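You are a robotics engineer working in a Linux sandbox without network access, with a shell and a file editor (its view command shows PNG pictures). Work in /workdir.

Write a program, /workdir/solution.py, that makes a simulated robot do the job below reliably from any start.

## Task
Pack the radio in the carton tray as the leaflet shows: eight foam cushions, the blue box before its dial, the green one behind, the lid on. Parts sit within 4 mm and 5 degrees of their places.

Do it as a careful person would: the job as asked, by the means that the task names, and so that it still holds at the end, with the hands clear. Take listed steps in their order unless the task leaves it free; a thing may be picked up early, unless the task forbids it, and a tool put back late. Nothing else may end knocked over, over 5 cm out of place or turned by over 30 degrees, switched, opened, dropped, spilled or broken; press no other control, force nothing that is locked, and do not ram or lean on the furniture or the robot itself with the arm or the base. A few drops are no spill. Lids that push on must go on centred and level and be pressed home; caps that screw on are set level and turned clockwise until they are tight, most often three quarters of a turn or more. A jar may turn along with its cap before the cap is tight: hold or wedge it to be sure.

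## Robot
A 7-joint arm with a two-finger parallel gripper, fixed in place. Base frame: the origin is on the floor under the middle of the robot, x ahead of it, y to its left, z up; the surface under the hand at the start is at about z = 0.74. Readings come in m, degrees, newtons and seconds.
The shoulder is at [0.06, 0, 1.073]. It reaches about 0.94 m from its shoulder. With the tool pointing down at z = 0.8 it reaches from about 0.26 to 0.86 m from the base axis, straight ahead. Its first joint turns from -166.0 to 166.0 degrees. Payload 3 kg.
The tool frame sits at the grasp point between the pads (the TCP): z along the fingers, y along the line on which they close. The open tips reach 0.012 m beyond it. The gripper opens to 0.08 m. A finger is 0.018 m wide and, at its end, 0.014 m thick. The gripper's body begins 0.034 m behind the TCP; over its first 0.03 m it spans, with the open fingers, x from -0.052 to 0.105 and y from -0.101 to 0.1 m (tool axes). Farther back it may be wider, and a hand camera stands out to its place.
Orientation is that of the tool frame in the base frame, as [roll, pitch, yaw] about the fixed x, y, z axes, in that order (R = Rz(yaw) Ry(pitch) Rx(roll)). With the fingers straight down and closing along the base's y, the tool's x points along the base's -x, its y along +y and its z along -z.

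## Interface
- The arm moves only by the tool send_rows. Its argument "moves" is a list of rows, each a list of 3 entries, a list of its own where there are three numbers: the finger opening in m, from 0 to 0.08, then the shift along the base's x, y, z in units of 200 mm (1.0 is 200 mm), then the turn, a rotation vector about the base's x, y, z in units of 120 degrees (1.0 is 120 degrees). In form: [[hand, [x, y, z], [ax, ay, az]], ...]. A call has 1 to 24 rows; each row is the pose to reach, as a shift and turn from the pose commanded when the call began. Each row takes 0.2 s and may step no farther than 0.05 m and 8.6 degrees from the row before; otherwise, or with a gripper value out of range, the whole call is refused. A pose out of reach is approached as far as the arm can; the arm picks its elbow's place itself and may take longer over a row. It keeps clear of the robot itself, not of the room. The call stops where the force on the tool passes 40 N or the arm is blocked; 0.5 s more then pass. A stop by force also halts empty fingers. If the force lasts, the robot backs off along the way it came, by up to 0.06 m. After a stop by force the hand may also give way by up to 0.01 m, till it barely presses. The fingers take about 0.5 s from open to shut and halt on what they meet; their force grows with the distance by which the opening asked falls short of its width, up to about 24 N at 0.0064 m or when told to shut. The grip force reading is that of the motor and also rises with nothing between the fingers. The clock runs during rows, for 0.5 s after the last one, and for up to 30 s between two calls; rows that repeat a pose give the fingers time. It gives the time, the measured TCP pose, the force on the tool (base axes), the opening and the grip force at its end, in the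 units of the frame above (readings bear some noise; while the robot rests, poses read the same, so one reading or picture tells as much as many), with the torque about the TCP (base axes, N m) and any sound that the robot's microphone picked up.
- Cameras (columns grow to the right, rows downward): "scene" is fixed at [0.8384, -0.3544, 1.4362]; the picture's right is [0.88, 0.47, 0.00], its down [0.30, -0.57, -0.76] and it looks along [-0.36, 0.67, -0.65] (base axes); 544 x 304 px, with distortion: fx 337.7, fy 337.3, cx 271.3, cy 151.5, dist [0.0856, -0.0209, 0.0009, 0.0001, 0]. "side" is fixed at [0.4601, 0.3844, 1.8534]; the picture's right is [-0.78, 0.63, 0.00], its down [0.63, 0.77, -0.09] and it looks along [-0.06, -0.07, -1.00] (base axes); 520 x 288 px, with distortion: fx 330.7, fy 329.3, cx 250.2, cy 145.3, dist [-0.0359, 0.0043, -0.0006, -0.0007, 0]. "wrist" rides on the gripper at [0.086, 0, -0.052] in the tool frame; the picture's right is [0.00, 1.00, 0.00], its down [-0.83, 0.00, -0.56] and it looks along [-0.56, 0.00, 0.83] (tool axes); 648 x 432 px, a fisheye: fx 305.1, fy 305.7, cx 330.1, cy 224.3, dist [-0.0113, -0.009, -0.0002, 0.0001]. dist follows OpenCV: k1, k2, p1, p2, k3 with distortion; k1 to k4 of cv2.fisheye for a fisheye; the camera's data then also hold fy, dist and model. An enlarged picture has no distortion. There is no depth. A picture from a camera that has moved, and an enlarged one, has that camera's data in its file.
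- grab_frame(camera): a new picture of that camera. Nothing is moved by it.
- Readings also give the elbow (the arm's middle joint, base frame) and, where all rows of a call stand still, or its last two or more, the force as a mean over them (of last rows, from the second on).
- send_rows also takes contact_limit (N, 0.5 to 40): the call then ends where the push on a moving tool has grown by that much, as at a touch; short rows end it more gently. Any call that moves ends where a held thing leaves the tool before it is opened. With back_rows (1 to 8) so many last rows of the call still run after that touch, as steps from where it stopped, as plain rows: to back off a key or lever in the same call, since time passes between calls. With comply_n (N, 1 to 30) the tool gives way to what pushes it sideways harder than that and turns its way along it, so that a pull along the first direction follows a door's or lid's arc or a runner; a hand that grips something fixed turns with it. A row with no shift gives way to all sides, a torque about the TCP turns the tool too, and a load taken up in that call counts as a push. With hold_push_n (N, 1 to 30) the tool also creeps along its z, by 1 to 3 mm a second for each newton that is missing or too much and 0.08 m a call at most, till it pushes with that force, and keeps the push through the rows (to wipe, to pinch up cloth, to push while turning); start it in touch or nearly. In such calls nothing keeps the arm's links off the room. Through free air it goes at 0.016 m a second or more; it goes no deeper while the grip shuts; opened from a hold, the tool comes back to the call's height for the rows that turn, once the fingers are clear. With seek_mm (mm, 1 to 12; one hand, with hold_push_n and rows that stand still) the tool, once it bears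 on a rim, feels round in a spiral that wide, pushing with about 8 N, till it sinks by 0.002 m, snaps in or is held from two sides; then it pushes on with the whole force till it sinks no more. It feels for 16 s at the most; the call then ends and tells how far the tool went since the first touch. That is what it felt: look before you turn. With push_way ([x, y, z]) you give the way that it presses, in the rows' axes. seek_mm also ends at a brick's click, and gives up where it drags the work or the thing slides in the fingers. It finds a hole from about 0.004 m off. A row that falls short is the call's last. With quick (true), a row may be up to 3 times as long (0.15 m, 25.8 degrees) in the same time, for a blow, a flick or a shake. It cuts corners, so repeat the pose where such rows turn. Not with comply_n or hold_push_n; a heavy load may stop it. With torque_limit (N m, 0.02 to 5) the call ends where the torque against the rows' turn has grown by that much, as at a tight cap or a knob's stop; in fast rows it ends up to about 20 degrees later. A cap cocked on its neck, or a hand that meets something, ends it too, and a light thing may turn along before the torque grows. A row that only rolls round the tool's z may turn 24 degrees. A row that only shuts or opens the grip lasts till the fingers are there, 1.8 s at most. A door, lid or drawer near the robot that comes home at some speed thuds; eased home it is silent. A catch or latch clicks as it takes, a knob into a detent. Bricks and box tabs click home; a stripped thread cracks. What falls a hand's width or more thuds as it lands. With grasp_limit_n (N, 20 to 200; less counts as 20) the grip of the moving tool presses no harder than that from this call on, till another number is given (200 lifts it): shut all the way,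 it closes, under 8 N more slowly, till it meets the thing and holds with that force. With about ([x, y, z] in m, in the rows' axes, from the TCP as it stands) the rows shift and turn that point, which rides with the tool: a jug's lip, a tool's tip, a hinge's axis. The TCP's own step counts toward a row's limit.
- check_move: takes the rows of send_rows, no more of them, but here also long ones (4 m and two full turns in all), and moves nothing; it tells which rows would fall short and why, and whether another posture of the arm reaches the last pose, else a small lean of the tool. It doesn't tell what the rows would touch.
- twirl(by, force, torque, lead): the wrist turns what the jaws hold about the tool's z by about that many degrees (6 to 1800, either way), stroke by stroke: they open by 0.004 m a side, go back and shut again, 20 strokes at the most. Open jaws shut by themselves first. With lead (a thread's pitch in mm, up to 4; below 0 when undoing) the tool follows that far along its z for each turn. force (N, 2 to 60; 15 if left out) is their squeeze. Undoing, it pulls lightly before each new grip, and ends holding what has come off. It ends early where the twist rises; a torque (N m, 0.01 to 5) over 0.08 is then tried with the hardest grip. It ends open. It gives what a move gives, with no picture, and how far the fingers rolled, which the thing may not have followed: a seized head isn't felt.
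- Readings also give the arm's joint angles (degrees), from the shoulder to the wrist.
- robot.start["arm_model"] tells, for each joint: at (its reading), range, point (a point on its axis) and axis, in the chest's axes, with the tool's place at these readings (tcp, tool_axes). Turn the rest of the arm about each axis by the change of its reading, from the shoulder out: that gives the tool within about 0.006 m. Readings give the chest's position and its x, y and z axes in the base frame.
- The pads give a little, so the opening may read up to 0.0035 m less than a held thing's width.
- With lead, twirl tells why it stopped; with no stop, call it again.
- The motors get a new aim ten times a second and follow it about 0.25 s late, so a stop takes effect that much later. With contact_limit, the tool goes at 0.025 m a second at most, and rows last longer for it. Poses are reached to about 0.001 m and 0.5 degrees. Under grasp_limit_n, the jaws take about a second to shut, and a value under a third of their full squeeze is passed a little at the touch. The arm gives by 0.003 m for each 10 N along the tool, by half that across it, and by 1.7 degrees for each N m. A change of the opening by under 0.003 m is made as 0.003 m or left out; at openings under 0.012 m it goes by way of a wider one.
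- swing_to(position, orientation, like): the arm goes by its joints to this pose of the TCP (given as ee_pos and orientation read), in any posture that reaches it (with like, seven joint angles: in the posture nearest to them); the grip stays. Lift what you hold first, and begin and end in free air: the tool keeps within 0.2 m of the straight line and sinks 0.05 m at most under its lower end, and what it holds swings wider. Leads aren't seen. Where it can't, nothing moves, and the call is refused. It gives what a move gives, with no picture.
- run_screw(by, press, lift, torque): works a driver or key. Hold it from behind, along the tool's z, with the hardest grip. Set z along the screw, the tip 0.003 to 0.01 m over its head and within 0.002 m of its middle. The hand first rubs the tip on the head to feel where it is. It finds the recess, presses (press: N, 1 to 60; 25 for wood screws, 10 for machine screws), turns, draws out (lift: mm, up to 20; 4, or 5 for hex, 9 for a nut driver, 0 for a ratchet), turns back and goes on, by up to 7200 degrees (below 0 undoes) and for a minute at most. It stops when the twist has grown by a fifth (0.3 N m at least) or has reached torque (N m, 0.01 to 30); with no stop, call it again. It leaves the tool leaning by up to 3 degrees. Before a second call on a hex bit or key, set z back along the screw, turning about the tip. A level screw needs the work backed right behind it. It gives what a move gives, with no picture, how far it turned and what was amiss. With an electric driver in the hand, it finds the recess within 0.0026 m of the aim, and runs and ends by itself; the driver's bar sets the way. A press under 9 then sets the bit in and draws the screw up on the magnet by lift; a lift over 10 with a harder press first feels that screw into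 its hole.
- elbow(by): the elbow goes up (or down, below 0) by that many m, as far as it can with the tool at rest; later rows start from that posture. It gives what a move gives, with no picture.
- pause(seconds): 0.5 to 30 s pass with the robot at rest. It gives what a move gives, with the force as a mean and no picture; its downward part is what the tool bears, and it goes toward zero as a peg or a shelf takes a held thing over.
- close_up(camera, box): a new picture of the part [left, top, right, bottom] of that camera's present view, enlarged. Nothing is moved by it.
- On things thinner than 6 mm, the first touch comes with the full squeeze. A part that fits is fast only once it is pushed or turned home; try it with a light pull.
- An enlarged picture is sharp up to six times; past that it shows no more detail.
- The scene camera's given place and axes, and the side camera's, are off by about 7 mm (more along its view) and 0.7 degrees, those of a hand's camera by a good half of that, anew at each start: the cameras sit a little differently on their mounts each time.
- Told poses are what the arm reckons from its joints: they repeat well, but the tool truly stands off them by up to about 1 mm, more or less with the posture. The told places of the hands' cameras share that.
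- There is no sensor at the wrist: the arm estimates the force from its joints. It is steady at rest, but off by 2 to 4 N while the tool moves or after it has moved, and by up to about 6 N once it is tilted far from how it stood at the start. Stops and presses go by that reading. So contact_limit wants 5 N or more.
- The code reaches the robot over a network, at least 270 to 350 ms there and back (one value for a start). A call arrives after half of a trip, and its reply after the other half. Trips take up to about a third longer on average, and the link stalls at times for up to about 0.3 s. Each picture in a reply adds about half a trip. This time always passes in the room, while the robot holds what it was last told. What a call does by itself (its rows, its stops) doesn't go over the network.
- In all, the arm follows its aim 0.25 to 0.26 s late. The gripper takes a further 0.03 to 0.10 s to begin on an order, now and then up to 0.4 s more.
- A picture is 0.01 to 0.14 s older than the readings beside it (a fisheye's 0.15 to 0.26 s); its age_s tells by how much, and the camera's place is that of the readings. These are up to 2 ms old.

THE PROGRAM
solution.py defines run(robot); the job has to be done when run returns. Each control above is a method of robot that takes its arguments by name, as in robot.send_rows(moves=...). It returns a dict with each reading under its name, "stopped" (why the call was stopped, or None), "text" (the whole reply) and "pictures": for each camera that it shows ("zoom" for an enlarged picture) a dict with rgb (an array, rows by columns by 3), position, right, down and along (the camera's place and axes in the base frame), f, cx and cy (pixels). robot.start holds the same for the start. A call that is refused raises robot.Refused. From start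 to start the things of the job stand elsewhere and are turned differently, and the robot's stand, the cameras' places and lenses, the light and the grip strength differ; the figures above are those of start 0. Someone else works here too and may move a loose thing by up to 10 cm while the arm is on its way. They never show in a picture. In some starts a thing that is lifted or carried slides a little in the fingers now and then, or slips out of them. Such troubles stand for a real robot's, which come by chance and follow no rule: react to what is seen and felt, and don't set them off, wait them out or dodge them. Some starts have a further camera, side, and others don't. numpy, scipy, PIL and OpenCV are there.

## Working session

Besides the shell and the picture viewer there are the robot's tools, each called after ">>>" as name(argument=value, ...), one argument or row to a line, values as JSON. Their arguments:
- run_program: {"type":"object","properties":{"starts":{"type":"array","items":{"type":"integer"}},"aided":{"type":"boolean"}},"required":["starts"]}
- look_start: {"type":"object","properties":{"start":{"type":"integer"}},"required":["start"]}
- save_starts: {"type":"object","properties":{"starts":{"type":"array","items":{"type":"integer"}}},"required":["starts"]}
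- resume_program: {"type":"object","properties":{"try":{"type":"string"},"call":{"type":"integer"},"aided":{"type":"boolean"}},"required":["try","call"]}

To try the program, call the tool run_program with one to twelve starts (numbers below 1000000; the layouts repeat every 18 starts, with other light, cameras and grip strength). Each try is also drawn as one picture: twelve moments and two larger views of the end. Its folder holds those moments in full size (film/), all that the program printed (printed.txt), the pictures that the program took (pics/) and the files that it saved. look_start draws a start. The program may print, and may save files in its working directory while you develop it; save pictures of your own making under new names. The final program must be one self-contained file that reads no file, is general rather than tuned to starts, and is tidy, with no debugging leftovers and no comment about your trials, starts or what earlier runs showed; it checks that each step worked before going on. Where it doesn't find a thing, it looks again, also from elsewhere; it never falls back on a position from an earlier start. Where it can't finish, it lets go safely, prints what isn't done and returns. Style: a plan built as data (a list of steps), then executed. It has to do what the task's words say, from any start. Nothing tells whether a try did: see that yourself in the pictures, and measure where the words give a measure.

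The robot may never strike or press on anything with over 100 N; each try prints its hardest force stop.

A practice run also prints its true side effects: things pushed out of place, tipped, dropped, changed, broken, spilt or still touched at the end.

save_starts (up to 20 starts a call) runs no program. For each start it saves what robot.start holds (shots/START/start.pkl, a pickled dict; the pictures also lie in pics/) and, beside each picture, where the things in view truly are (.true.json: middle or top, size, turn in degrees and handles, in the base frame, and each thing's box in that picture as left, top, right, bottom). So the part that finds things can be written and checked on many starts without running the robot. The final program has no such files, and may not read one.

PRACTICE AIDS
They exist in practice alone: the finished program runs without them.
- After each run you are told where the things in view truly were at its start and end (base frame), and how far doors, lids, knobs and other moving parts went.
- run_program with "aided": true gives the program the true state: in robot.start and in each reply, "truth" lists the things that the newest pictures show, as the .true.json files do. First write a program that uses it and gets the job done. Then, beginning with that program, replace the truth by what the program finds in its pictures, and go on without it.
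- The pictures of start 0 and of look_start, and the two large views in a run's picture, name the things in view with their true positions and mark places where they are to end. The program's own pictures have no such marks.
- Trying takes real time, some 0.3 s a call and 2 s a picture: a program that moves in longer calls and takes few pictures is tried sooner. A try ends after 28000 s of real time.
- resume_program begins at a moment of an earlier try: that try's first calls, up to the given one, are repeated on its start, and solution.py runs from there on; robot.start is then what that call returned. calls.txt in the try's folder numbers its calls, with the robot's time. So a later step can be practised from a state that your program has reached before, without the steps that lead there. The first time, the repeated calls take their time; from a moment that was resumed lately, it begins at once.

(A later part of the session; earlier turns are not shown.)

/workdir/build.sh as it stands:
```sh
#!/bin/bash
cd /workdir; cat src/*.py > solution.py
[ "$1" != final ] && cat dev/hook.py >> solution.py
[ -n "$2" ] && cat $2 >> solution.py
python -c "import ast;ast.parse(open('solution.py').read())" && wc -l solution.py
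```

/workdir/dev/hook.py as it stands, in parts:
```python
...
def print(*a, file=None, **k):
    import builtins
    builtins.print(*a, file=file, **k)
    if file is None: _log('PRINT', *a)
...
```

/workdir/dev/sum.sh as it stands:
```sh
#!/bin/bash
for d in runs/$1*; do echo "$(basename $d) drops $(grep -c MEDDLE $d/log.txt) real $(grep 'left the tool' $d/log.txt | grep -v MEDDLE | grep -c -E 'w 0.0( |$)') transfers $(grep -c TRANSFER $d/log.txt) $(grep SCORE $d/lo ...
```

>>> run_program(
  starts=[1000,1001,1002,1003,1004,1005,1006,1007,1008,1009,1010,1011],
)

```text
start 1000: the program ran to its end; ended at 831 s after 360 calls; force stops 0; side effects: none; picture: runs/047_start1000/film.png
truly, at the start (base frame, m): shallow carton tray middle [0.6, 0.341, 0.757], turned 85.0 degrees; foam cushion cap middle [0.239, 0.523, 0.777], turned -49.0 degrees; foam cushion cap middle [0.3, 0.454, 0.777], turned 41.0 degrees; foam cushion cap middle [0.36, 0.385, 0.777], turned 131.0 degrees; foam cushion cap middle [0.435, 0.45, 0.777], turned -139.0 degrees; foam cushion cap middle [0.375, 0.52, 0.777], turned 173.0 degrees; foam cushion cap middle [0.315, 0.589, 0.777], turned -93.0 degrees; foam cushion cap middle [0.45, 0.585, 0.777], turned -1.0 degrees; foam cushion cap middle [0.511, 0.516, 0.777], turned 85.0 degrees; red table radio middle [0.677, 0.095, 0.802], turned -124.0 degrees; blue lead box middle [0.792, 0.007, 0.811], turned 45.0 degrees; green aerial box middle [0.823, -0.024, 0.811], turned 45.0 degrees; carton lid with a handle middle [0.863, 0.191, 0.773], turned -45.0 degrees
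truly, at the end (base frame, m): shallow carton tray middle [0.598, 0.34, 0.757], turned 87.0 degrees; foam cushion cap middle [0.548, 0.273, 0.772], turned -3.0 degrees; foam cushion cap middle [0.556, 0.414, 0.772], turned -93.0 degrees; foam cushion cap middle [0.648, 0.409, 0.772], turned 177.0 degrees; foam cushion cap middle [0.64, 0.267, 0.772], turned 87.0 degrees; foam cushion cap middle [0.548, 0.273, 0.842], turned 33.0 degrees; foam cushion cap middle [0.647, 0.408, 0.842], turned -129.0 degrees; foam cushion cap middle [0.639, 0.268, 0.842], turned 125.0 degrees; foam cushion cap middle [0.556, 0.414, 0.842], turned -42.0 degrees; red table radio middle [0.597, 0.341, 0.815], turned -93.0 degrees; blue lead box middle [0.533, 0.345, 0.804], turned 87.0 degrees; green aerial box middle [0.662, 0.338, 0.804], turned 87.0 degrees; carton lid with a handle middle [0.597, 0.341, 0.872], turned 87.0 degrees; board for the radio middle [0.817, 0.131, 0.755], turned -45.0 degrees; leaflet for the packed radio middle [0.762, 0.593, 0.873], turned -46.0 degrees

start 1001: the program ran to its end; ended at 790 s after 346 calls; force stops 0; side effects: none; picture: runs/047_start1001/film.png
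truly, at the start (base frame, m): shallow carton tray middle [0.46, 0.465, 0.757], turned 106.0 degrees; foam cushion cap middle [0.087, 0.666, 0.777], turned -35.0 degrees; foam cushion cap middle [0.162, 0.613, 0.777], turned 55.0 degrees; foam cushion cap middle [0.237, 0.56, 0.777], turned 145.0 degrees; foam cushion cap middle [0.295, 0.642, 0.777], turned -125.0 degrees; foam cushion cap middle [0.22, 0.695, 0.777], turned -173.0 degrees; foam cushion cap middle [0.145, 0.747, 0.777], turned -79.0 degrees; foam cushion cap middle [0.277, 0.776, 0.777], turned 13.0 degrees; foam cushion cap middle [0.353, 0.723, 0.777], turned 99.0 degrees; red table radio middle [0.595, 0.21, 0.802], turned -54.0 degrees; blue lead box middle [0.665, 0.115, 0.811], turned 36.0 degrees; green aerial box middle [0.692, 0.079, 0.811], turned 36.0 degrees; carton lid with a handle middle [0.763, 0.286, 0.773], turned -54.0 degrees; board for the radio middle [0.708, 0.234, 0.755], turned -54.0 degrees
truly, at the end (base frame, m): shallow carton tray middle [0.461, 0.464, 0.757], turned 106.0 degrees; foam cushion cap middle [0.437, 0.383, 0.772], turned 16.0 degrees; foam cushion cap middle [0.397, 0.519, 0.772], turned -74.0 degrees; foam cushion cap middle [0.525, 0.409, 0.772], turned 106.0 degrees; foam cushion cap middle [0.486, 0.545, 0.772], turned -164.0 degrees; foam cushion cap middle [0.436, 0.384, 0.842], turned 53.0 degrees; foam cushion cap middle [0.485, 0.544, 0.842], turned -109.0 degrees; foam cushion cap middle [0.523, 0.408, 0.842], turned 137.0 degrees; foam cushion cap middle [0.397, 0.519, 0.842], turned -19.0 degrees; red table radio middle [0.46, 0.463, 0.815], turned -74.0 degrees; blue lead box middle [0.399, 0.446, 0.804], turned 106.0 degrees; green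 aerial box middle [0.523, 0.482, 0.804], turned 106.0 degrees; carton lid with a handle middle [0.461, 0.463, 0.872], turned -74.0 degrees; board for foam cushions middle [0.231, 0.711, 0.744], turned -35.0 degrees; leaflet for the packed radio middle [0.724, 0.653, 0.873], turned -46.0 degrees

start 1002: the program ran to its end; ended at 814 s after 343 calls; force stops 0; side effects: none; picture: runs/047_start1002/film.png
truly, at the start (base frame, m): shallow carton tray middle [0.493, 0.34, 0.757], turned -48.0 degrees; foam cushion cap middle [0.128, 0.546, 0.777], turned -59.0 degrees; foam cushion cap middle [0.176, 0.468, 0.777], turned 31.0 degrees; foam cushion cap middle [0.224, 0.389, 0.777], turned 121.0 degrees; foam cushion cap middle [0.31, 0.441, 0.777], turned -149.0 degrees; foam cushion cap middle [0.262, 0.52, 0.777], turned 163.0 degrees; foam cushion cap middle [0.214, 0.598, 0.777], turned -103.0 degrees; foam cushion cap middle [0.347, 0.572, 0.777], turned -11.0 degrees; foam cushion cap middle [0.395, 0.493, 0.777], turned 76.0 degrees; red table radio middle [0.601, 0.068, 0.802], turned -55.0 degrees; blue lead box middle [0.668, -0.029, 0.811], turned 35.0 degrees; green aerial box middle [0.693, -0.066, 0.811], turned 35.0 degrees; carton lid with a handle middle [0.771, 0.139, 0.773], turned -55.0 degrees; board for foam cushions middle [0.279, 0.53, 0.744], turned -59.0 degrees
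truly, at the end (base frame, m): shallow carton tray middle [0.491, 0.339, 0.757], turned -47.0 degrees; foam cushion cap middle [0.506, 0.256, 0.772], turned 43.0 degrees; foam cushion cap middle [0.409, 0.36, 0.772], turned -47.0 degrees; foam cushion cap middle [0.476, 0.422, 0.772], turned -137.0 degrees; foam cushion cap middle [0.573, 0.319, 0.772], turned 133.0 degrees; foam cushion cap middle [0.41, 0.36, 0.842], turned -11.0 degrees; foam cushion cap middle [0.507, 0.257, 0.842], turned 110.0 degrees; foam cushion cap middle [0.477, 0.422, 0.842], turned -111.0 degrees; foam cushion cap middle [0.573, 0.319, 0.842], turned -176.0 degrees; red table radio middle [0.491, 0.34, 0.815], turned 133.0 degrees; blue lead box middle [0.537, 0.383, 0.804], turned 133.0 degrees; green aerial box middle [0.443, 0.295, 0.804], turned 133.0 degrees; carton lid with a handle middle [0.492, 0.34, 0.872], turned 133.0 degrees; board for foam cushions middle [0.279, 0.53, 0.744], turned -59.0 degrees; leaflet for the packed radio middle [0.703, 0.534, 0.873], turned -45.0 degrees

start 1003: the program ran to its end; ended at 797 s after 345 calls; force stops 0; side effects: none; picture: runs/047_start1003/film.png
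truly, at the start (base frame, m): shallow carton tray middle [0.537, 0.369, 0.757], turned 61.0 degrees; foam cushion cap middle [0.102, 0.6, 0.777], turned -43.0 degrees; foam cushion cap middle [0.17, 0.538, 0.777], turned 47.0 degrees; foam cushion cap middle [0.237, 0.475, 0.777], turned 137.0 degrees; foam cushion cap middle [0.305, 0.548, 0.777], turned -133.0 degrees; foam cushion cap middle [0.238, 0.611, 0.777], turned 179.0 degrees; foam cushion cap middle [0.17, 0.674, 0.777], turned -87.0 degrees; foam cushion cap middle [0.306, 0.684, 0.777], turned 5.0 degrees; foam cushion cap middle [0.373, 0.622, 0.777], turned 91.0 degrees; red table radio middle [0.593, 0.109, 0.802], turned 125.0 degrees; blue lead box middle [0.695, 0.009, 0.811], turned 44.0 degrees; green aerial box middle [0.725, -0.023, 0.811], turned 44.0 degrees; carton lid with a handle middle [0.769, 0.191, 0.773], turned -46.0 degrees; board for foam cushions middle [0.251, 0.626, 0.744], turned -43.0 degrees; leaflet for the packed radio middle [0.714, 0.571, 0.873], turned -47.0 degrees
truly, at the end (base frame, m): shallow carton tray middle [0.537, 0.371, 0.757], turned 61.0 degrees; foam cushion cap middle [0.463, 0.331, 0.772], turned -29.0 degrees; foam cushion cap middle [0.532, 0.455, 0.772], turned -119.0 degrees; foam cushion cap middle [0.612, 0.411, 0.772], turned 151.0 degrees; foam cushion cap middle [0.543, 0.286, 0.772], turned 61.0 degrees; foam cushion cap middle [0.464, 0.331, 0.842], turned 17.0 degrees; foam cushion cap middle [0.611, 0.41, 0.842], turned -164.0 degrees; foam cushion cap middle [0.542, 0.287, 0.842], turned 99.0 degrees; foam cushion cap middle [0.532, 0.455, 0.842], turned -73.0 degrees; red table radio middle [0.537, 0.371, 0.815], turned -119.0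 degrees; blue lead box middle [0.482, 0.402, 0.804], turned 61.0 degrees; green aerial box middle [0.594, 0.341, 0.804], turned 61.0 degrees; carton lid with a handle middle [0.537, 0.371, 0.872], turned 61.0 degrees; board for the radio middle [0.722, 0.132, 0.755], turned -46.0 degrees; leaflet for the packed radio middle [0.714, 0.571, 0.873], turned -47.0 degrees

start 1004: the program ran to its end; ended at 856 s after 374 calls; force stops 1, the hardest at 40 N; side effects: none; picture: runs/047_start1004/film.png
truly, at the start (base frame, m): shallow carton tray middle [0.512, 0.435, 0.757], turned 136.0 degrees; foam cushion cap middle [0.089, 0.585, 0.777], turned -38.0 degrees; foam cushion cap middle [0.161, 0.528, 0.777], turned 52.0 degrees; foam cushion cap middle [0.234, 0.472, 0.777], turned 142.0 degrees; foam cushion cap middle [0.296, 0.55, 0.777], turned -128.0 degrees; foam cushion cap middle [0.223, 0.607, 0.777], turned -176.0 degrees; foam cushion cap middle [0.15, 0.664, 0.777], turned -82.0 degrees; foam cushion cap middle [0.284, 0.686, 0.777], turned 10.0 degrees; foam cushion cap middle [0.357, 0.629, 0.777], turned 96.0 degrees; red table radio middle [0.571, 0.156, 0.802], turned -50.0 degrees; blue lead box middle [0.647, 0.065, 0.811], turned 40.0 degrees; green aerial box middle [0.676, 0.032, 0.811], turned 40.0 degrees; carton lid with a handle middle [0.734, 0.243, 0.773], turned -50.0 degrees; board for the radio middle [0.683, 0.187, 0.755], turned -50.0 degrees
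truly, at the end (base frame, m): shallow carton tray middle [0.513, 0.432, 0.757], turned 138.0 degrees; foam cushion cap middle [0.534, 0.35, 0.772], turned 48.0 degrees; foam cushion cap middle [0.429, 0.446, 0.772], turned -42.0 degrees; foam cushion cap middle [0.491, 0.514, 0.772], turned -132.0 degrees; foam cushion cap middle [0.596, 0.418, 0.772], turned 138.0 degrees; foam cushion cap middle [0.43, 0.447, 0.842], turned -7.0 degrees; foam cushion cap middle [0.534, 0.352, 0.842], turned 100.0 degrees; foam cushion cap middle [0.491, 0.514, 0.842], turned -92.0 degrees; foam cushion cap middle [0.595, 0.419, 0.842], turned -170.0 degrees; red table radio middle [0.512, 0.433, 0.815], turned 138.0 degrees; blue lead box middle [0.557, 0.479, 0.804], turned 137.0 degrees; green aerial box middle [0.469, 0.385, 0.804], turned 137.0 degrees; carton lid with a handle middle [0.513, 0.433, 0.872], turned 138.0 degrees; board for foam cushions middle [0.235, 0.623, 0.744], turned -38.0 degrees; leaflet for the packed radio middle [0.691, 0.611, 0.873], turned -48.0 degrees; board for the radio middle [0.683, 0.187, 0.755], turned -50.0 degrees

start 1005: the program ran to its end; ended at 961 s after 410 calls; force stops 0; side effects: none; picture: runs/047_start1005/film.png
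truly, at the start (base frame, m): shallow carton tray middle [0.718, 0.01, 0.757], turned -72.0 degrees; foam cushion cap middle [0.599, 0.414, 0.777], turned -89.0 degrees; foam cushion cap middle [0.601, 0.322, 0.777], turned 1.0 degrees; foam cushion cap middle [0.602, 0.23, 0.777], turned 91.0 degrees; foam cushion cap middle [0.702, 0.231, 0.777], turned -179.0 degrees; foam cushion cap middle [0.701, 0.323, 0.777], turned 133.0 degrees; foam cushion cap middle [0.699, 0.415, 0.777], turned -133.0 degrees; foam cushion cap middle [0.801, 0.325, 0.777], turned -41.0 degrees; foam cushion cap middle [0.802, 0.233, 0.777], turned 45.0 degrees; red table radio middle [0.613, -0.24, 0.802], turned 66.0 degrees; blue lead box middle [0.607, -0.414, 0.811], turned -2.0 degrees; green aerial box middle [0.605, -0.458, 0.811], turned -2.0 degrees; carton lid with a handle middle [0.789, -0.34, 0.773], turned -92.0 degrees
truly, at the end (base frame, m): shallow carton tray middle [0.719, 0.009, 0.757], turned -71.0 degrees; foam cushion cap middle [0.7, -0.073, 0.772], turned 19.0 degrees; foam cushion cap middle [0.653, 0.061, 0.772], turned -71.0 degrees; foam cushion cap middle [0.739, 0.091, 0.772], turned -161.0 degrees; foam cushion cap middle [0.786, -0.042, 0.772], turned 109.0 degrees; foam cushion cap middle [0.699, -0.071, 0.842], turned 57.0 degrees; foam cushion cap middle [0.738, 0.091, 0.842], turned -108.0 degrees; foam cushion cap middle [0.785, -0.041, 0.842], turned 155.0 degrees; foam cushion cap middle [0.653, 0.062, 0.842], turned -25.0 degrees; red table radio middle [0.719, 0.01, 0.815], turned -71.0 degrees; blue lead box middle [0.657, -0.012, 0.804], turned -71.0 degrees; green aerial box middle [0.78, 0.029, 0.804], turned -71.0 degrees; carton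 lid with a handle middle [0.718, 0.011, 0.872], turned -71.0 degrees; board for the radio middle [0.714, -0.348, 0.755], turned -92.0 degrees; leaflet for the packed radio middle [1.015, -0.116, 0.873], turned -89.0 degrees

start 1006: the program ran to its end; ended at 903 s after 382 calls; force stops 0; side effects: none; picture: runs/047_start1006/film.png
truly, at the start (base frame, m): shallow carton tray middle [0.633, 0.4, 0.757], turned -44.0 degrees; foam cushion cap middle [0.286, 0.572, 0.777], turned -51.0 degrees; foam cushion cap middle [0.344, 0.5, 0.777], turned 39.0 degrees; foam cushion cap middle [0.402, 0.429, 0.777], turned 129.0 degrees; foam cushion cap middle [0.479, 0.492, 0.777], turned -141.0 degrees; foam cushion cap middle [0.421, 0.564, 0.777], turned 171.0 degrees; foam cushion cap middle [0.363, 0.635, 0.777], turned -95.0 degrees; foam cushion cap middle [0.499, 0.627, 0.777], turned -3.0 degrees; foam cushion cap middle [0.557, 0.555, 0.777], turned 83.0 degrees; red table radio middle [0.706, 0.138, 0.802], turned -28.0 degrees; blue lead box middle [0.827, 0.042, 0.811], turned 45.0 degrees; green aerial box middle [0.858, 0.011, 0.811], turned 45.0 degrees; carton lid with a handle middle [0.898, 0.226, 0.773], turned -45.0 degrees
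truly, at the end (base frame, m): shallow carton tray middle [0.633, 0.4, 0.757], turned -44.0 degrees; foam cushion cap middle [0.652, 0.317, 0.772], turned 46.0 degrees; foam cushion cap middle [0.55, 0.416, 0.772], turned -44.0 degrees; foam cushion cap middle [0.614, 0.482, 0.772], turned -134.0 degrees; foam cushion cap middle [0.716, 0.383, 0.772], turned 136.0 degrees; foam cushion cap middle [0.552, 0.417, 0.842], turned -10.0 degrees; foam cushion cap middle [0.653, 0.318, 0.842], turned 105.0 degrees; foam cushion cap middle [0.614, 0.482, 0.842], turned -97.0 degrees; foam cushion cap middle [0.716, 0.384, 0.842], turned -172.0 degrees; red table radio middle [0.634, 0.4, 0.815], turned 136.0 degrees; blue lead box middle [0.678, 0.446, 0.804], turned 136.0 degrees; green aerial box middle [0.589, 0.354, 0.804], turned 136.0 degrees; carton lid with a handle middle [0.635, 0.4, 0.872], turned 136.0 degrees; board for the radio middle [0.852, 0.166, 0.755], turned -45.0 degrees; leaflet for the packed radio middle [0.845, 0.607, 0.873], turned -44.0 degrees; board for foam cushions middle [0.437, 0.576, 0.744], turned -51.0 degrees

start 1007: the program ran to its end; ended at 815 s after 349 calls; force stops 0; side effects: none; picture: runs/047_start1007/film.png
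truly, at the start (base frame, m): shallow carton tray middle [0.521, 0.489, 0.757], turned -9.0 degrees; foam cushion cap middle [0.106, 0.692, 0.777], turned -53.0 degrees; foam cushion cap middle [0.161, 0.618, 0.777], turned 37.0 degrees; foam cushion cap middle [0.216, 0.545, 0.777], turned 127.0 degrees; foam cushion cap middle [0.296, 0.605, 0.777], turned -143.0 degrees; foam cushion cap middle [0.241, 0.678, 0.777], turned 169.0 degrees; foam cushion cap middle [0.186, 0.752, 0.777], turned -97.0 degrees; foam cushion cap middle [0.321, 0.738, 0.777], turned -5.0 degrees; foam cushion cap middle [0.376, 0.665, 0.777], turned 81.0 degrees; red table radio middle [0.588, 0.209, 0.802], turned -53.0 degrees; blue lead box middle [0.659, 0.114, 0.811], turned 37.0 degrees; green aerial box middle [0.685, 0.079, 0.811], turned 37.0 degrees; carton lid with a handle middle [0.755, 0.285, 0.773], turned -53.0 degrees
truly, at the end (base frame, m): shallow carton tray middle [0.522, 0.49, 0.757], turned -8.0 degrees; foam cushion cap middle [0.586, 0.434, 0.772], turned 82.0 degrees; foam cushion cap middle [0.445, 0.455, 0.772], turned -8.0 degrees; foam cushion cap middle [0.459, 0.546, 0.772], turned -98.0 degrees; foam cushion cap middle [0.599, 0.525, 0.772], turned 172.0 degrees; foam cushion cap middle [0.446, 0.456, 0.842], turned 10.0 degrees; foam cushion cap middle [0.586, 0.436, 0.842], turned 140.0 degrees; foam cushion cap middle [0.459, 0.546, 0.842], turned -67.0 degrees; foam cushion cap middle [0.599, 0.526, 0.842], turned -133.0 degrees; red table radio middle [0.522, 0.491, 0.815], turned 171.0 degrees; blue lead box middle [0.532, 0.554, 0.804], turned -8.0 degrees; green aerial box middle [0.511, 0.427, 0.804], turned -8.0 degrees; carton lid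 with a handle middle [0.522, 0.491, 0.872], turned 172.0 degrees; board for the radio middle [0.701, 0.233, 0.755], turned -53.0 degrees; leaflet for the packed radio middle [0.716, 0.665, 0.873], turned -44.0 degrees

start 1008: the program ran to its end; ended at 1065 s after 435 calls; force stops 0; side effects: none; picture: runs/047_start1008/film.png
truly, at the start (base frame, m): shallow carton tray middle [0.51, 0.381, 0.757], turned 83.0 degrees; foam cushion cap middle [0.125, 0.545, 0.777], turned -43.0 degrees; foam cushion cap middle [0.192, 0.483, 0.777], turned 47.0 degrees; foam cushion cap middle [0.26, 0.421, 0.777], turned 137.0 degrees; foam cushion cap middle [0.328, 0.494, 0.777], turned -133.0 degrees; foam cushion cap middle [0.26, 0.556, 0.777], turned 179.0 degrees; foam cushion cap middle [0.193, 0.619, 0.777], turned -87.0 degrees; foam cushion cap middle [0.328, 0.63, 0.777], turned 5.0 degrees; foam cushion cap middle [0.396, 0.567, 0.777], turned 91.0 degrees; red table radio middle [0.565, 0.143, 0.802], turned 37.0 degrees; blue lead box middle [0.682, 0.042, 0.811], turned 44.0 degrees; green aerial box middle [0.712, 0.01, 0.811], turned 44.0 degrees; carton lid with a handle middle [0.757, 0.224, 0.773], turned -46.0 degrees; board for foam cushions middle [0.274, 0.571, 0.744], turned -43.0 degrees
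truly, at the end (base frame, m): shallow carton tray middle [0.512, 0.38, 0.757], turned 82.0 degrees; foam cushion cap middle [0.456, 0.316, 0.772], turned -8.0 degrees; foam cushion cap middle [0.476, 0.456, 0.772], turned -98.0 degrees; foam cushion cap middle [0.567, 0.444, 0.772], turned 172.0 degrees; foam cushion cap middle [0.548, 0.303, 0.772], turned 82.0 degrees; foam cushion cap middle [0.566, 0.443, 0.842], turned 125.0 degrees; foam cushion cap middle [0.457, 0.316, 0.842], turned 41.0 degrees; foam cushion cap middle [0.6, 0.511, 0.788], turned -44.0 degrees; foam cushion cap middle [0.547, 0.304, 0.842], turned 127.0 degrees; red table radio middle [0.511, 0.379, 0.815], turned 83.0 degrees; blue lead box middle [0.576, 0.37, 0.804], turned 81.0 degrees; green aerial box middle [0.447, 0.388, 0.804], turned 82.0 degrees; carton lid with a handle middle [0.756, 0.223, 0.773], turned 134.0 degrees; leaflet for the packed radio middle [0.694, 0.586, 0.873], turned -46.0 degrees; board for the radio middle [0.71, 0.165, 0.755], turned -46.0 degrees; board for foam cushions middle [0.273, 0.572, 0.744], turned -43.0 degrees
Stopped because the cushion can't be gripped where it is. Not done: high cushion 3, lid

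start 1009: the program ran to its end; ended at 950 s after 401 calls; force stops 0; side effects: none; picture: runs/047_start1009/film.png
truly, at the start (base frame, m): shallow carton tray middle [0.516, 0.423, 0.757], turned -25.0 degrees; foam cushion cap middle [0.172, 0.629, 0.777], turned -44.0 degrees; foam cushion cap middle [0.238, 0.565, 0.777], turned 46.0 degrees; foam cushion cap middle [0.305, 0.501, 0.777], turned 136.0 degrees; foam cushion cap middle [0.374, 0.573, 0.777], turned -134.0 degrees; foam cushion cap middle [0.308, 0.637, 0.777], turned 178.0 degrees; foam cushion cap middle [0.241, 0.701, 0.777], turned -88.0 degrees; foam cushion cap middle [0.377, 0.709, 0.777], turned 4.0 degrees; foam cushion cap middle [0.443, 0.645, 0.777], turned 90.0 degrees; red table radio middle [0.623, 0.172, 0.802], turned -7.0 degrees; blue lead box middle [0.715, 0.074, 0.811], turned 40.0 degrees; green aerial box middle [0.743, 0.041, 0.811], turned 40.0 degrees; carton lid with a handle middle [0.802, 0.251, 0.773], turned -50.0 degrees; board for foam cushions middle [0.322, 0.651, 0.744], turned -44.0 degrees
truly, at the end (base frame, m): shallow carton tray middle [0.519, 0.424, 0.757], turned -24.0 degrees; foam cushion cap middle [0.565, 0.354, 0.772], turned 66.0 degrees; foam cushion cap middle [0.435, 0.411, 0.772], turned -24.0 degrees; foam cushion cap middle [0.472, 0.495, 0.772], turned -114.0 degrees; foam cushion cap middle [0.602, 0.438, 0.772], turned 156.0 degrees; foam cushion cap middle [0.564, 0.355, 0.842], turned 99.0 degrees; foam cushion cap middle [0.472, 0.494, 0.842], turned -53.0 degrees; foam cushion cap middle [0.6, 0.438, 0.842], turned -167.0 degrees; foam cushion cap middle [0.435, 0.411, 0.842], turned 26.0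 degrees; red table radio middle [0.517, 0.424, 0.815], turned -24.0 degrees; blue lead box middle [0.493, 0.366, 0.804], turned -24.0 degrees; green aerial box middle [0.545, 0.483, 0.804], turned -24.0 degrees; carton lid with a handle middle [0.516, 0.424, 0.872], turned -24.0 degrees; board for the radio middle [0.751, 0.195, 0.755], turned -50.0 degrees; leaflet for the packed radio middle [0.739, 0.64, 0.873], turned -45.0 degrees

start 1010: the program ran to its end; ended at 943 s after 394 calls; force stops 0; side effects: none; picture: runs/047_start1010/film.png
truly, at the start (base frame, m): shallow carton tray middle [0.655, 0.389, 0.757], turned -29.0 degrees; foam cushion cap middle [0.236, 0.566, 0.777], turned -48.0 degrees; foam cushion cap middle [0.298, 0.498, 0.777], turned 42.0 degrees; foam cushion cap middle [0.36, 0.43, 0.777], turned 132.0 degrees; foam cushion cap middle [0.434, 0.497, 0.777], turned -138.0 degrees; foam cushion cap middle [0.372, 0.565, 0.777], turned 174.0 degrees; foam cushion cap middle [0.31, 0.633, 0.777], turned -92.0 degrees; foam cushion cap middle [0.445, 0.633, 0.777], turned 0.0 degrees; foam cushion cap middle [0.507, 0.565, 0.777], turned 87.0 degrees; red table radio middle [0.693, 0.085, 0.802], turned -11.0 degrees; blue lead box middle [0.794, -0.016, 0.811], turned 43.0 degrees; green aerial box middle [0.824, -0.049, 0.811], turned 43.0 degrees; carton lid with a handle middle [0.873, 0.164, 0.773], turned -47.0 degrees
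truly, at the end (base frame, m): shallow carton tray middle [0.653, 0.391, 0.757], turned -27.0 degrees; foam cushion cap middle [0.696, 0.318, 0.772], turned 63.0 degrees; foam cushion cap middle [0.569, 0.383, 0.772], turned -27.0 degrees; foam cushion cap middle [0.611, 0.465, 0.772], turned -117.0 degrees; foam cushion cap middle [0.737, 0.4, 0.772], turned 153.0 degrees; foam cushion cap middle [0.737, 0.399, 0.842], turned -170.0 degrees; foam cushion cap middle [0.613, 0.464, 0.842], turned -73.0 degrees; foam cushion cap middle [0.695, 0.318, 0.842], turned 106.0 degrees; foam cushion cap middle [0.571, 0.383, 0.842], turned 26.0 degrees; red table radio middle [0.654, 0.391, 0.815], turned -27.0 degrees; blue lead box middle [0.625, 0.333, 0.804], turned -27.0 degrees; green aerial box middle [0.684, 0.448, 0.804], turned -27.0 degrees; carton lid with a handle middle [0.654, 0.39, 0.872], turned -28.0 degrees; board for the radio middle [0.824, 0.106, 0.755], turned -47.0 degrees; leaflet for the packed radio middle [0.814, 0.564, 0.873], turned -44.0 degrees

start 1011: the program ran to its end; ended at 817 s after 356 calls; force stops 1, the hardest at 40 N; side effects: none; picture: runs/047_start1011/film.png
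truly, at the start (base frame, m): shallow carton tray middle [0.475, 0.514, 0.757], turned -111.0 degrees; foam cushion cap middle [0.078, 0.685, 0.777], turned -50.0 degrees; foam cushion cap middle [0.138, 0.615, 0.777], turned 40.0 degrees; foam cushion cap middle [0.198, 0.545, 0.777], turned 130.0 degrees; foam cushion cap middle [0.274, 0.61, 0.777], turned -140.0 degrees; foam cushion cap middle [0.214, 0.68, 0.777], turned 172.0 degrees; foam cushion cap middle [0.154, 0.75, 0.777], turned -94.0 degrees; foam cushion cap middle [0.29, 0.745, 0.777], turned -2.0 degrees; foam cushion cap middle [0.35, 0.675, 0.777], turned 85.0 degrees; red table radio middle [0.582, 0.209, 0.802], turned 107.0 degrees; blue lead box middle [0.686, 0.113, 0.811], turned 45.0 degrees; green aerial box middle [0.717, 0.082, 0.811], turned 45.0 degrees; carton lid with a handle middle [0.757, 0.297, 0.773], turned -45.0 degrees
truly, at the end (base frame, m): shallow carton tray middle [0.473, 0.511, 0.757], turned -111.0 degrees; foam cushion cap middle [0.404, 0.461, 0.772], turned -21.0 degrees; foam cushion cap middle [0.456, 0.594, 0.772], turned -111.0 degrees; foam cushion cap middle [0.542, 0.56, 0.772], turned 159.0 degrees; foam cushion cap middle [0.49, 0.428, 0.772], turned 69.0 degrees; foam cushion cap middle [0.458, 0.593, 0.842], turned -79.0 degrees; foam cushion cap middle [0.406, 0.461, 0.842], turned 36.0 degrees; foam cushion cap middle [0.541, 0.56, 0.842], turned -164.0 degrees; foam cushion cap middle [0.49, 0.429, 0.842], turned 120.0 degrees; red table radio middle [0.474, 0.51, 0.815], turned 69.0 degrees; blue lead box middle [0.533, 0.487, 0.804], turned 69.0 degrees; green aerial box middle [0.413, 0.534, 0.804], turned 69.0 degrees; carton lid with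 a handle middle [0.474, 0.51, 0.872], turned 69.0 degrees; board for the radio middle [0.711, 0.237, 0.755], turned -45.0 degrees; leaflet for the packed radio middle [0.671, 0.692, 0.873], turned -46.0 degrees
```

View /workdir/runs/047_start1008/film.png

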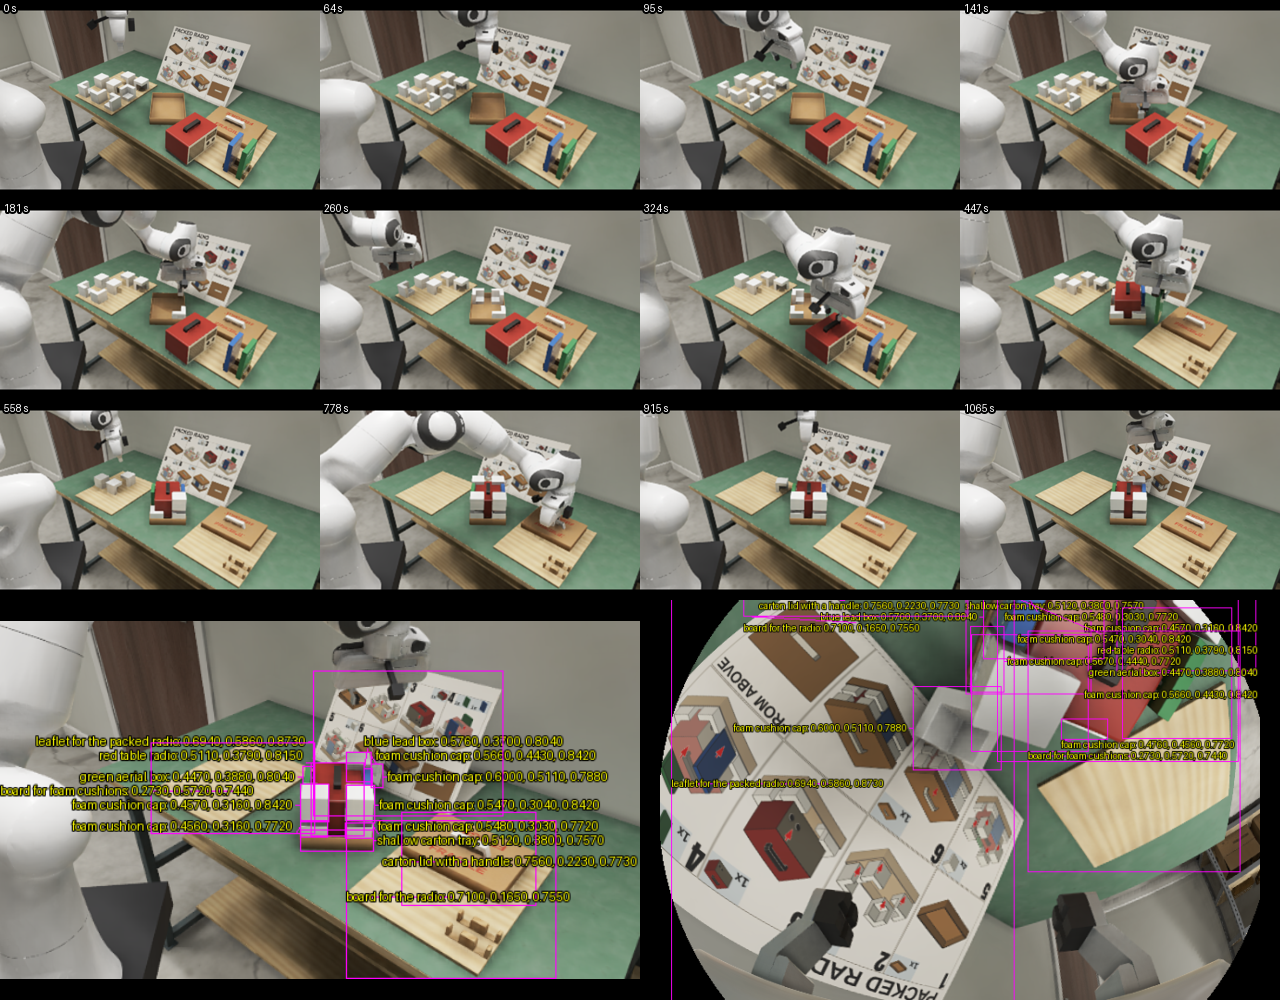

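```bash
cd /workdir/runs && head -5 047_start1008/calls.txt; for r in 047_start10*; do echo == $r; grep -n -i -E "left the tool|40 N|passed|blocked|thud" $r/calls.txt | cut -c1-220; done; ls 047_start1008/pics | wc -l
```

```text
1 1.1 s send_rows
2 4.0 s swing_to
3 4.3 s grab_frame
4 6.7 s swing_to
5 7.0 s grab_frame
== 047_start1000
== 047_start1001
== 047_start1002
== 047_start1003
== 047_start1004
== 047_start1005
== 047_start1006
== 047_start1007
== 047_start1008
== 047_start1009
== 047_start1010
== 047_start1011
244
```

```bash
cd /workdir && cp solution.py solution_v6_final.py && ./build.sh dev && sed -n '300,435p' runs/047_start1008/calls.txt | awk '{printf "%s:%s:%s ", $1,$2,substr($4,1,4)}'; ls runs/047_start1008/pics | tail -60 | tr '\n' ' '; ls runs/047_start1008/film
```

```text
1636 solution.py
300:704.9:send 301:706.7:send 302:708.4:send 303:711.4:send 304:715.2:send 305:717.2:send 306:717.5:grab 307:719.4:send 308:722.2:send 309:724.3:send 310:729.9:send 311:731.8:send 312:735.2:send 313:738.5:send 314:739.8:send 315:741.4:send 316:744.7:send 317:745.0:grab 318:750.0:send 319:750.3:grab 320:757.6:send 321:759.2:send 322:759.6:grab 323:764.5:send 324:764.8:grab 325:770.6:send 326:772.2:send 327:772.6:grab 328:774.1:send 329:776.9:send 330:778.2:send 331:779.8:send 332:782.7:send 333:787.5:send 334:788.8:send 335:789.1:grab 336:790.6:send 337:793.1:send 338:794.5:send 339:798.8:send 340:803.1:send 341:803.5:grab 342:805.0:send 343:807.2:send 344:808.5:send 345:810.1:send 346:815.4:send 347:815.8:grab 348:820.7:send 349:821.1:grab 350:826.9:send 351:827.3:grab 352:832.2:send 353:832.5:grab 354:837.0:send 355:837.3:grab 356:842.2:send 357:842.5:grab 358:846.9:send 359:847.2:grab 360:848.7:send 361:851.6:send 362:853.4:send 363:855.1:send 364:856.7:send 365:858.5:send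 366:858.9:grab 367:860.6:send 368:862.3:send 369:864.2:send 370:864.5:grab 371:866.3:send 372:868.9:send 373:870.1:send 374:870.5:grab 375:872.0:send 376:874.4:send 377:876.2:send 378:877.8:send 379:881.5:send 380:881.9:grab 381:886.9:send 382:887.3:grab 383:892.8:send 384:893.1:grab 385:898.0:send 386:900.1:elbo 387:900.5:grab 388:904.1:send 389:904.4:grab 390:909.3:send 391:909.6:grab 392:915.0:send 393:916.9:send 394:917.2:grab 395:920.9:send 396:921.2:grab 397:924.9:send 398:925.3:grab 399:959.3:send 400:959.7:grab 401:964.6:send 402:964.9:grab 403:971.5:send 404:971.8:grab 405:976.7:send 406:977.1:grab 407:981.3:send 408:981.6:grab 409:983.1:send 410:986.0:send 411:987.8:send 412:989.5:send 413:991.5:send 414:995.2:send 415:997.2:send 416:997.6:grab 417:999.3:send 418:1002.1:send 419:1004.2:send 420:1010.4:send 421:1012.2:send 422:1015.5:send 423:1018.8:send 424:1019.8:send 425:1021.5:send 426:1024.9:send 427:1025.3:grab 428:1030.3:send 429:1030.6:grab 430:1037.7:send 431:1039.0:send 432:1039.3:grab 433:1044.2:send 434:1044.5:grab 435:1065.0:send 387_wrist.json 387_wrist.png 393_wrist.json 393_wrist.png 396_wrist.json 396_wrist.png 398_wrist.json 398_wrist.png 400_wrist.json 400_wrist.png 402_wrist.json 402_wrist.png 404_wrist.json 404_wrist.png 406_wrist.json 406_wrist.png 413_wrist.json 413_wrist.png 418_wrist.json 418_wrist.png 422_wrist.json 422_wrist.png 428_wrist.json 428_wrist.png 430_wrist.json 430_wrist.png 432_wrist.json 432_wrist.png 435_wrist.json 435_wrist.png 437_wrist.json 437_wrist.png 439_wrist.json 439_wrist.png 443_wrist.json 443_wrist.png 445_wrist.json 445_wrist.png 447_wrist.json 447_wrist.png 449_wrist.json 449_wrist.png 452_wrist.json 452_wrist.png 454_wrist.json 454_wrist.png 456_wrist.json 456_wrist.png 458_wrist.json 458_wrist.png 466_wrist.json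 466_wrist.png 478_wrist.json 478_wrist.png 480_wrist.json 480_wrist.png 483_wrist.json 483_wrist.png 485_wrist.json 485_wrist.png 00_0s.png
01_64s.png
02_95s.png
03_141s.png
04_181s.png
05_260s.png
06_324s.png
07_447s.png
08_558s.png
09_778s.png
10_915s.png
11_1065s.png
```

>>> run_program(
  starts=[1008,1004,1011],
  aided=true,
)

```text
start 1008: the program ran to its end; ended at 822 s after 347 calls; force stops 1, the hardest at 40 N; side effects: none; picture: runs/048_start1008/film.png
truly, at the start (base frame, m): shallow carton tray middle [0.51, 0.381, 0.757], turned 83.0 degrees; foam cushion cap middle [0.125, 0.545, 0.777], turned -43.0 degrees; foam cushion cap middle [0.192, 0.483, 0.777], turned 47.0 degrees; foam cushion cap middle [0.26, 0.421, 0.777], turned 137.0 degrees; foam cushion cap middle [0.328, 0.494, 0.777], turned -133.0 degrees; foam cushion cap middle [0.26, 0.556, 0.777], turned 179.0 degrees; foam cushion cap middle [0.193, 0.619, 0.777], turned -87.0 degrees; foam cushion cap middle [0.328, 0.63, 0.777], turned 5.0 degrees; foam cushion cap middle [0.396, 0.567, 0.777], turned 91.0 degrees; red table radio middle [0.565, 0.143, 0.802], turned 37.0 degrees; blue lead box middle [0.682, 0.042, 0.811], turned 44.0 degrees; green aerial box middle [0.712, 0.01, 0.811], turned 44.0 degrees; carton lid with a handle middle [0.757, 0.224, 0.773], turned -46.0 degrees; board for foam cushions middle [0.274, 0.571, 0.744], turned -43.0 degrees
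truly, at the end (base frame, m): shallow carton tray middle [0.509, 0.38, 0.757], turned 84.0 degrees; foam cushion cap middle [0.456, 0.315, 0.772], turned -6.0 degrees; foam cushion cap middle [0.471, 0.456, 0.772], turned -96.0 degrees; foam cushion cap middle [0.563, 0.446, 0.772], turned 174.0 degrees; foam cushion cap middle [0.548, 0.305, 0.772], turned 84.0 degrees; foam cushion cap middle [0.473, 0.457, 0.842], turned -63.0 degrees; foam cushion cap middle [0.458, 0.316, 0.842], turned 44.0 degrees; foam cushion cap middle [0.563, 0.447, 0.842], turned -145.0 degrees; foam cushion cap middle [0.548, 0.307, 0.842], turned 143.0 degrees; red table radio middle [0.51, 0.381, 0.815], turned 84.0 degrees; blue lead box middle [0.574, 0.374, 0.804], turned 84.0 degrees; green aerial box middle [0.446, 0.388, 0.804], turned 84.0 degrees; carton lid with a handle middle [0.51, 0.38, 0.872], turned 84.0 degrees; board for the radio middle [0.71, 0.165, 0.755], turned -46.0 degrees; leaflet for the packed radio middle [0.694, 0.586, 0.873], turned -46.0 degrees

start 1004: the program ran to its end; ended at 1070 s after 425 calls; force stops 0; side effects: none; picture: runs/048_start1004/film.png
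truly, at the start (base frame, m): shallow carton tray middle [0.512, 0.435, 0.757], turned 136.0 degrees; foam cushion cap middle [0.089, 0.585, 0.777], turned -38.0 degrees; foam cushion cap middle [0.161, 0.528, 0.777], turned 52.0 degrees; foam cushion cap middle [0.234, 0.472, 0.777], turned 142.0 degrees; foam cushion cap middle [0.296, 0.55, 0.777], turned -128.0 degrees; foam cushion cap middle [0.223, 0.607, 0.777], turned -176.0 degrees; foam cushion cap middle [0.15, 0.664, 0.777], turned -82.0 degrees; foam cushion cap middle [0.284, 0.686, 0.777], turned 10.0 degrees; foam cushion cap middle [0.357, 0.629, 0.777], turned 96.0 degrees; red table radio middle [0.571, 0.156, 0.802], turned -50.0 degrees; blue lead box middle [0.647, 0.065, 0.811], turned 40.0 degrees; green aerial box middle [0.676, 0.032, 0.811], turned 40.0 degrees; carton lid with a handle middle [0.734, 0.243, 0.773], turned -50.0 degrees; board for the radio middle [0.683, 0.187, 0.755], turned -50.0 degrees
truly, at the end (base frame, m): shallow carton tray middle [0.511, 0.434, 0.757], turned 138.0 degrees; foam cushion cap middle [0.533, 0.353, 0.772], turned 48.0 degrees; foam cushion cap middle [0.428, 0.448, 0.772], turned -42.0 degrees; foam cushion cap middle [0.49, 0.516, 0.772], turned -132.0 degrees; foam cushion cap middle [0.594, 0.42, 0.772], turned 138.0 degrees; foam cushion cap middle [0.429, 0.449, 0.842], turned -11.0 degrees; foam cushion cap middle [0.532, 0.354, 0.842], turned 47.0 degrees; foam cushion cap middle [0.491, 0.516, 0.842], turned -97.0 degrees; foam cushion cap middle [0.594, 0.42, 0.842], turned -169.0 degrees; red table radio middle [0.511, 0.435, 0.815], turned 137.0 degrees; blue lead box middle [0.555, 0.481, 0.804], turned 137.0 degrees; green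 aerial box middle [0.468, 0.386, 0.804], turned 137.0 degrees; carton lid with a handle middle [0.513, 0.435, 0.872], turned 137.0 degrees; board for foam cushions middle [0.235, 0.623, 0.744], turned -38.0 degrees; leaflet for the packed radio middle [0.691, 0.611, 0.873], turned -48.0 degrees; board for the radio middle [0.683, 0.187, 0.755], turned -50.0 degrees

start 1011: the program ran to its end; ended at 794 s after 345 calls; force stops 0; side effects: none; picture: runs/048_start1011/film.png
truly, at the start (base frame, m): shallow carton tray middle [0.475, 0.514, 0.757], turned -111.0 degrees; foam cushion cap middle [0.078, 0.685, 0.777], turned -50.0 degrees; foam cushion cap middle [0.138, 0.615, 0.777], turned 40.0 degrees; foam cushion cap middle [0.198, 0.545, 0.777], turned 130.0 degrees; foam cushion cap middle [0.274, 0.61, 0.777], turned -140.0 degrees; foam cushion cap middle [0.214, 0.68, 0.777], turned 172.0 degrees; foam cushion cap middle [0.154, 0.75, 0.777], turned -94.0 degrees; foam cushion cap middle [0.29, 0.745, 0.777], turned -2.0 degrees; foam cushion cap middle [0.35, 0.675, 0.777], turned 85.0 degrees; red table radio middle [0.582, 0.209, 0.802], turned 107.0 degrees; blue lead box middle [0.686, 0.113, 0.811], turned 45.0 degrees; green aerial box middle [0.717, 0.082, 0.811], turned 45.0 degrees; carton lid with a handle middle [0.757, 0.297, 0.773], turned -45.0 degrees
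truly, at the end (base frame, m): shallow carton tray middle [0.473, 0.513, 0.757], turned -110.0 degrees; foam cushion cap middle [0.406, 0.462, 0.772], turned -20.0 degrees; foam cushion cap middle [0.455, 0.595, 0.772], turned -110.0 degrees; foam cushion cap middle [0.541, 0.564, 0.772], turned 160.0 degrees; foam cushion cap middle [0.492, 0.43, 0.772], turned 70.0 degrees; foam cushion cap middle [0.456, 0.595, 0.842], turned -74.0 degrees; foam cushion cap middle [0.408, 0.462, 0.842], turned 31.0 degrees; foam cushion cap middle [0.541, 0.564, 0.842], turned -159.0 degrees; foam cushion cap middle [0.492, 0.431, 0.842], turned 120.0 degrees; red table radio middle [0.474, 0.513, 0.815], turned 70.0 degrees; blue lead box middle [0.534, 0.491, 0.804], turned 70.0 degrees; green aerial box middle [0.413, 0.536, 0.804], turned 70.0 degrees; carton lid with a handle middle [0.474, 0.512, 0.872], turned 70.0 degrees; board for the radio middle [0.711, 0.237, 0.755], turned -45.0 degrees; leaflet for the packed radio middle [0.671, 0.692, 0.873], turned -46.0 degrees
```

```bash
cd /workdir && dev/sum.sh 048; grep -n "40 N\|passed" runs/048_start1008/log.txt | cut -c1-250; for s in 1008 1004; do echo; echo == $s; grep -E "STEP|STOP|TUCK|SEATED|lower " runs/048_start$s/log.txt | grep -v "touch" | tail -42 | cut -c1-200; done
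```

```text
048_start1004 drops 0 real 2 transfers 1 low 0.8/0,0.9/0,1.1/0,0.9/0 high 2.3,2.0,2.0,0.9 radio 1.0/1 blue  1.4/1 green 0.7/1 lid 2.2/1 
048_start1008 drops 0 real 0 transfers 0 low 0.9/0,0.7/0,0.9/0,0.8/0 high 2.8,2.8,1.5,2.5 radio 1.4/0 blue  0.9/0 green 2.1/0 lid 1.0/0 
048_start1011 drops 0 real 0 transfers 0 low 0.6/0,1.1/0,0.6/0,0.6/0 high 2.0,2.5,0.5,0.5 radio 1.0/0 blue  0.4/0 green 1.4/0 lid 1.4/0 
180:[52 142s] STOP row 2: the force on the tool passed its limit at 40 N (the readings are from after the stop) [566.1 316.5 796.3] F [-0.4, 2.8, 1.0] w 0.0074

== 1008
[0 0s] STEP 1 find the tray
[35 101s] STEP 2 low cushion 1
[52 142s] STOP row 2: the force on the tool passed its limit at 40 N (the readings are from after the stop) [566.1 316.5 796.3] F [-0.4, 2.8, 1.0] w 0.0074
[52 142s] lower True [-0.3  0.1  2.2][-0.1  0.1 -0.2] [-0.4  2.8  1. ]
[59 156s] STEP 3 low cushion 2
[74 189s] lower True [-0.6 -0.8  2.9][-0.1 -0.   0. ] [ 0.9 -0.6  2.4]
[81 202s] STEP 4 low cushion 3
[98 242s] lower True [-0.2 -0.3  1.9][-0.3  0.1 -0.1] [0.8 0.8 1. ]
[105 255s] STEP 5 low cushion 4
[122 295s] lower True [-0.4  0.   4. ][ 0.3  0.1 -0.1] [-0.2  0.1  1. ]
[129 308s] STEP 6 radio
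[145 344s] lower True [ 0.1 -0.1  1.3][0.1 0.2 0.1] [ 1.2  1.6 -3.4]
[151 355s] STEP 7 find the dial
[154 364s] STEP 8 blue box
[173 404s] lower True [ 0.3 -0.  -0.3][ 0.1 -0.  -0. ] [-1.  -0.1  0.7]
[180 418s] STEP 9 green box
[200 466s] lower True [-0.1 -0.   0.2][-0.2  0.   0.2] [ 0.6  0.4 -0.7]
[207 479s] STEP 10 high cushion 1
[224 522s] lower True [ 0.3  0.1 -0.5][-0.1 -0.  -0.2] [ 0.3 -0.1  0.4]
[235 550s] STEP 11 high cushion 2
[251 587s] lower True [-0.1  0.  -0.1][0.  0.1 0. ] [-0.6  1.6 -0.5]
[262 615s] STEP 12 high cushion 3
[279 656s] lower True [-0.2 -0.9 -0. ][-0.1 -0.1 -0. ] [0.7 2.6 0.2]
[290 685s] STEP 13 high cushion 4
[307 726s] lower True [ 0.4 -0.2 -0. ][0.2 0.1 0.2] [-0.8  1.3 -0.2]
[318 755s] STEP 14 lid
[337 802s] lower True [-0.3 -0.7  3.5][-0.1  0.2  0.4] [0.1 0.9 2. ]

== 1004
[0 0s] STEP 1 find the tray
[34 95s] STEP 2 low cushion 1
[50 130s] lower True [-0.1 -0.3  2.5][-0.2  0.   0.2] [1.6 0.7 0.7]
[57 144s] STEP 3 low cushion 2
[72 176s] lower True [-0.4 -0.7  2.9][-0.1 -0.1 -0. ] [-0.3  1.5  0.3]
[79 189s] STEP 4 low cushion 3
[96 229s] lower True [0.1 0.4 1.9][-0.1  0.1 -0.1] [-1.   0.8 -1.5]
[103 242s] STEP 5 low cushion 4
[119 277s] lower True [ 0.1 -0.4  3.1][ 0.   0.  -0.1] [-0.5  0.2  1.3]
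[126 290s] STEP 6 radio
[144 330s] lower True [-0.5 -0.6  1.9][-0.   0.2 -0.3] [ 0.8  0.5 -1.8]
[150 342s] STEP 7 find the dial
[152 347s] STEP 8 blue box
[171 387s] lower True [-1.2 -0.6 -0.1][-0.2  0.2 -0.1] [ 0.   1.4 -1.4]
[178 401s] STEP 9 green box
[197 443s] lower True [ 0.5 -0.1  0.2][ 0.1  0.1 -0.3] [-1.1 -0.2 -0.1]
[204 456s] STEP 10 high cushion 1
[220 493s] lower True [-0.3 -0.3 -0.6][-0.  -0.2  0.1] [ 1.   1.3 -0.7]
[232 524s] STEP 11 high cushion 2
[248 561s] lower True [ 0.3 -1.2 -0.5][ 0.  -0.2 -0.3] [ 0.3 -0.5  1.1]
[259 588s] STEP 12 high cushion 3
[276 628s] lower True [ 0.2 -0.2  0.1][-0.2 -0.3  0.1] [0.2 1.  0.3]
[287 655s] STEP 13 high cushion 4
[298 682s] STOP row 6: the held thing left the tool [263.9 621.6 846.2] F [0.8, 0.6, -0.3] w 0.0
[315 762s] STEP 14 high cushion 4
[328 796s] STOP row 4: the held thing left the tool [348.9 594.6 953.5] F [0.3, 0.7, 0.2] w 0.0 heard: thud
[345 855s] STEP 15 high cushion 4
[370 940s] STEP 16 high cushion 4
[387 981s] lower True [ 0.4 -0.3 -0.4][-0.1  0.1  0. ] [-0.2  0.5 -0.2]
[398 1009s] STEP 17 lid
[416 1053s] lower True [ 0.2 -1.1  3.8][ 0.1 -0.1  0. ] [1.5 0.7 1.1]
```

```bash
cd /workdir && python - <<'E'
import cv2,glob,numpy as np,os
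fs=sorted(glob.glob('runs/047_start1008/pics/*_wrist.png'))
print(len(fs))
sel=fs[-42:-22]
ims=[]
for f in sel:
    im=cv2.resize(cv2.imread(f),(432,288),interpolation=cv2.INTER_AREA); cv2.putText(im,os.path.basename(f)[:3],(5,25),0,0.8,(0,255,255),2); ims.append(im)
cv2.imwrite('v/a.png',np.vstack([np.hstack(ims[i:i+4]) for i in range(0,20,4)]))
E
```

```text
120
```

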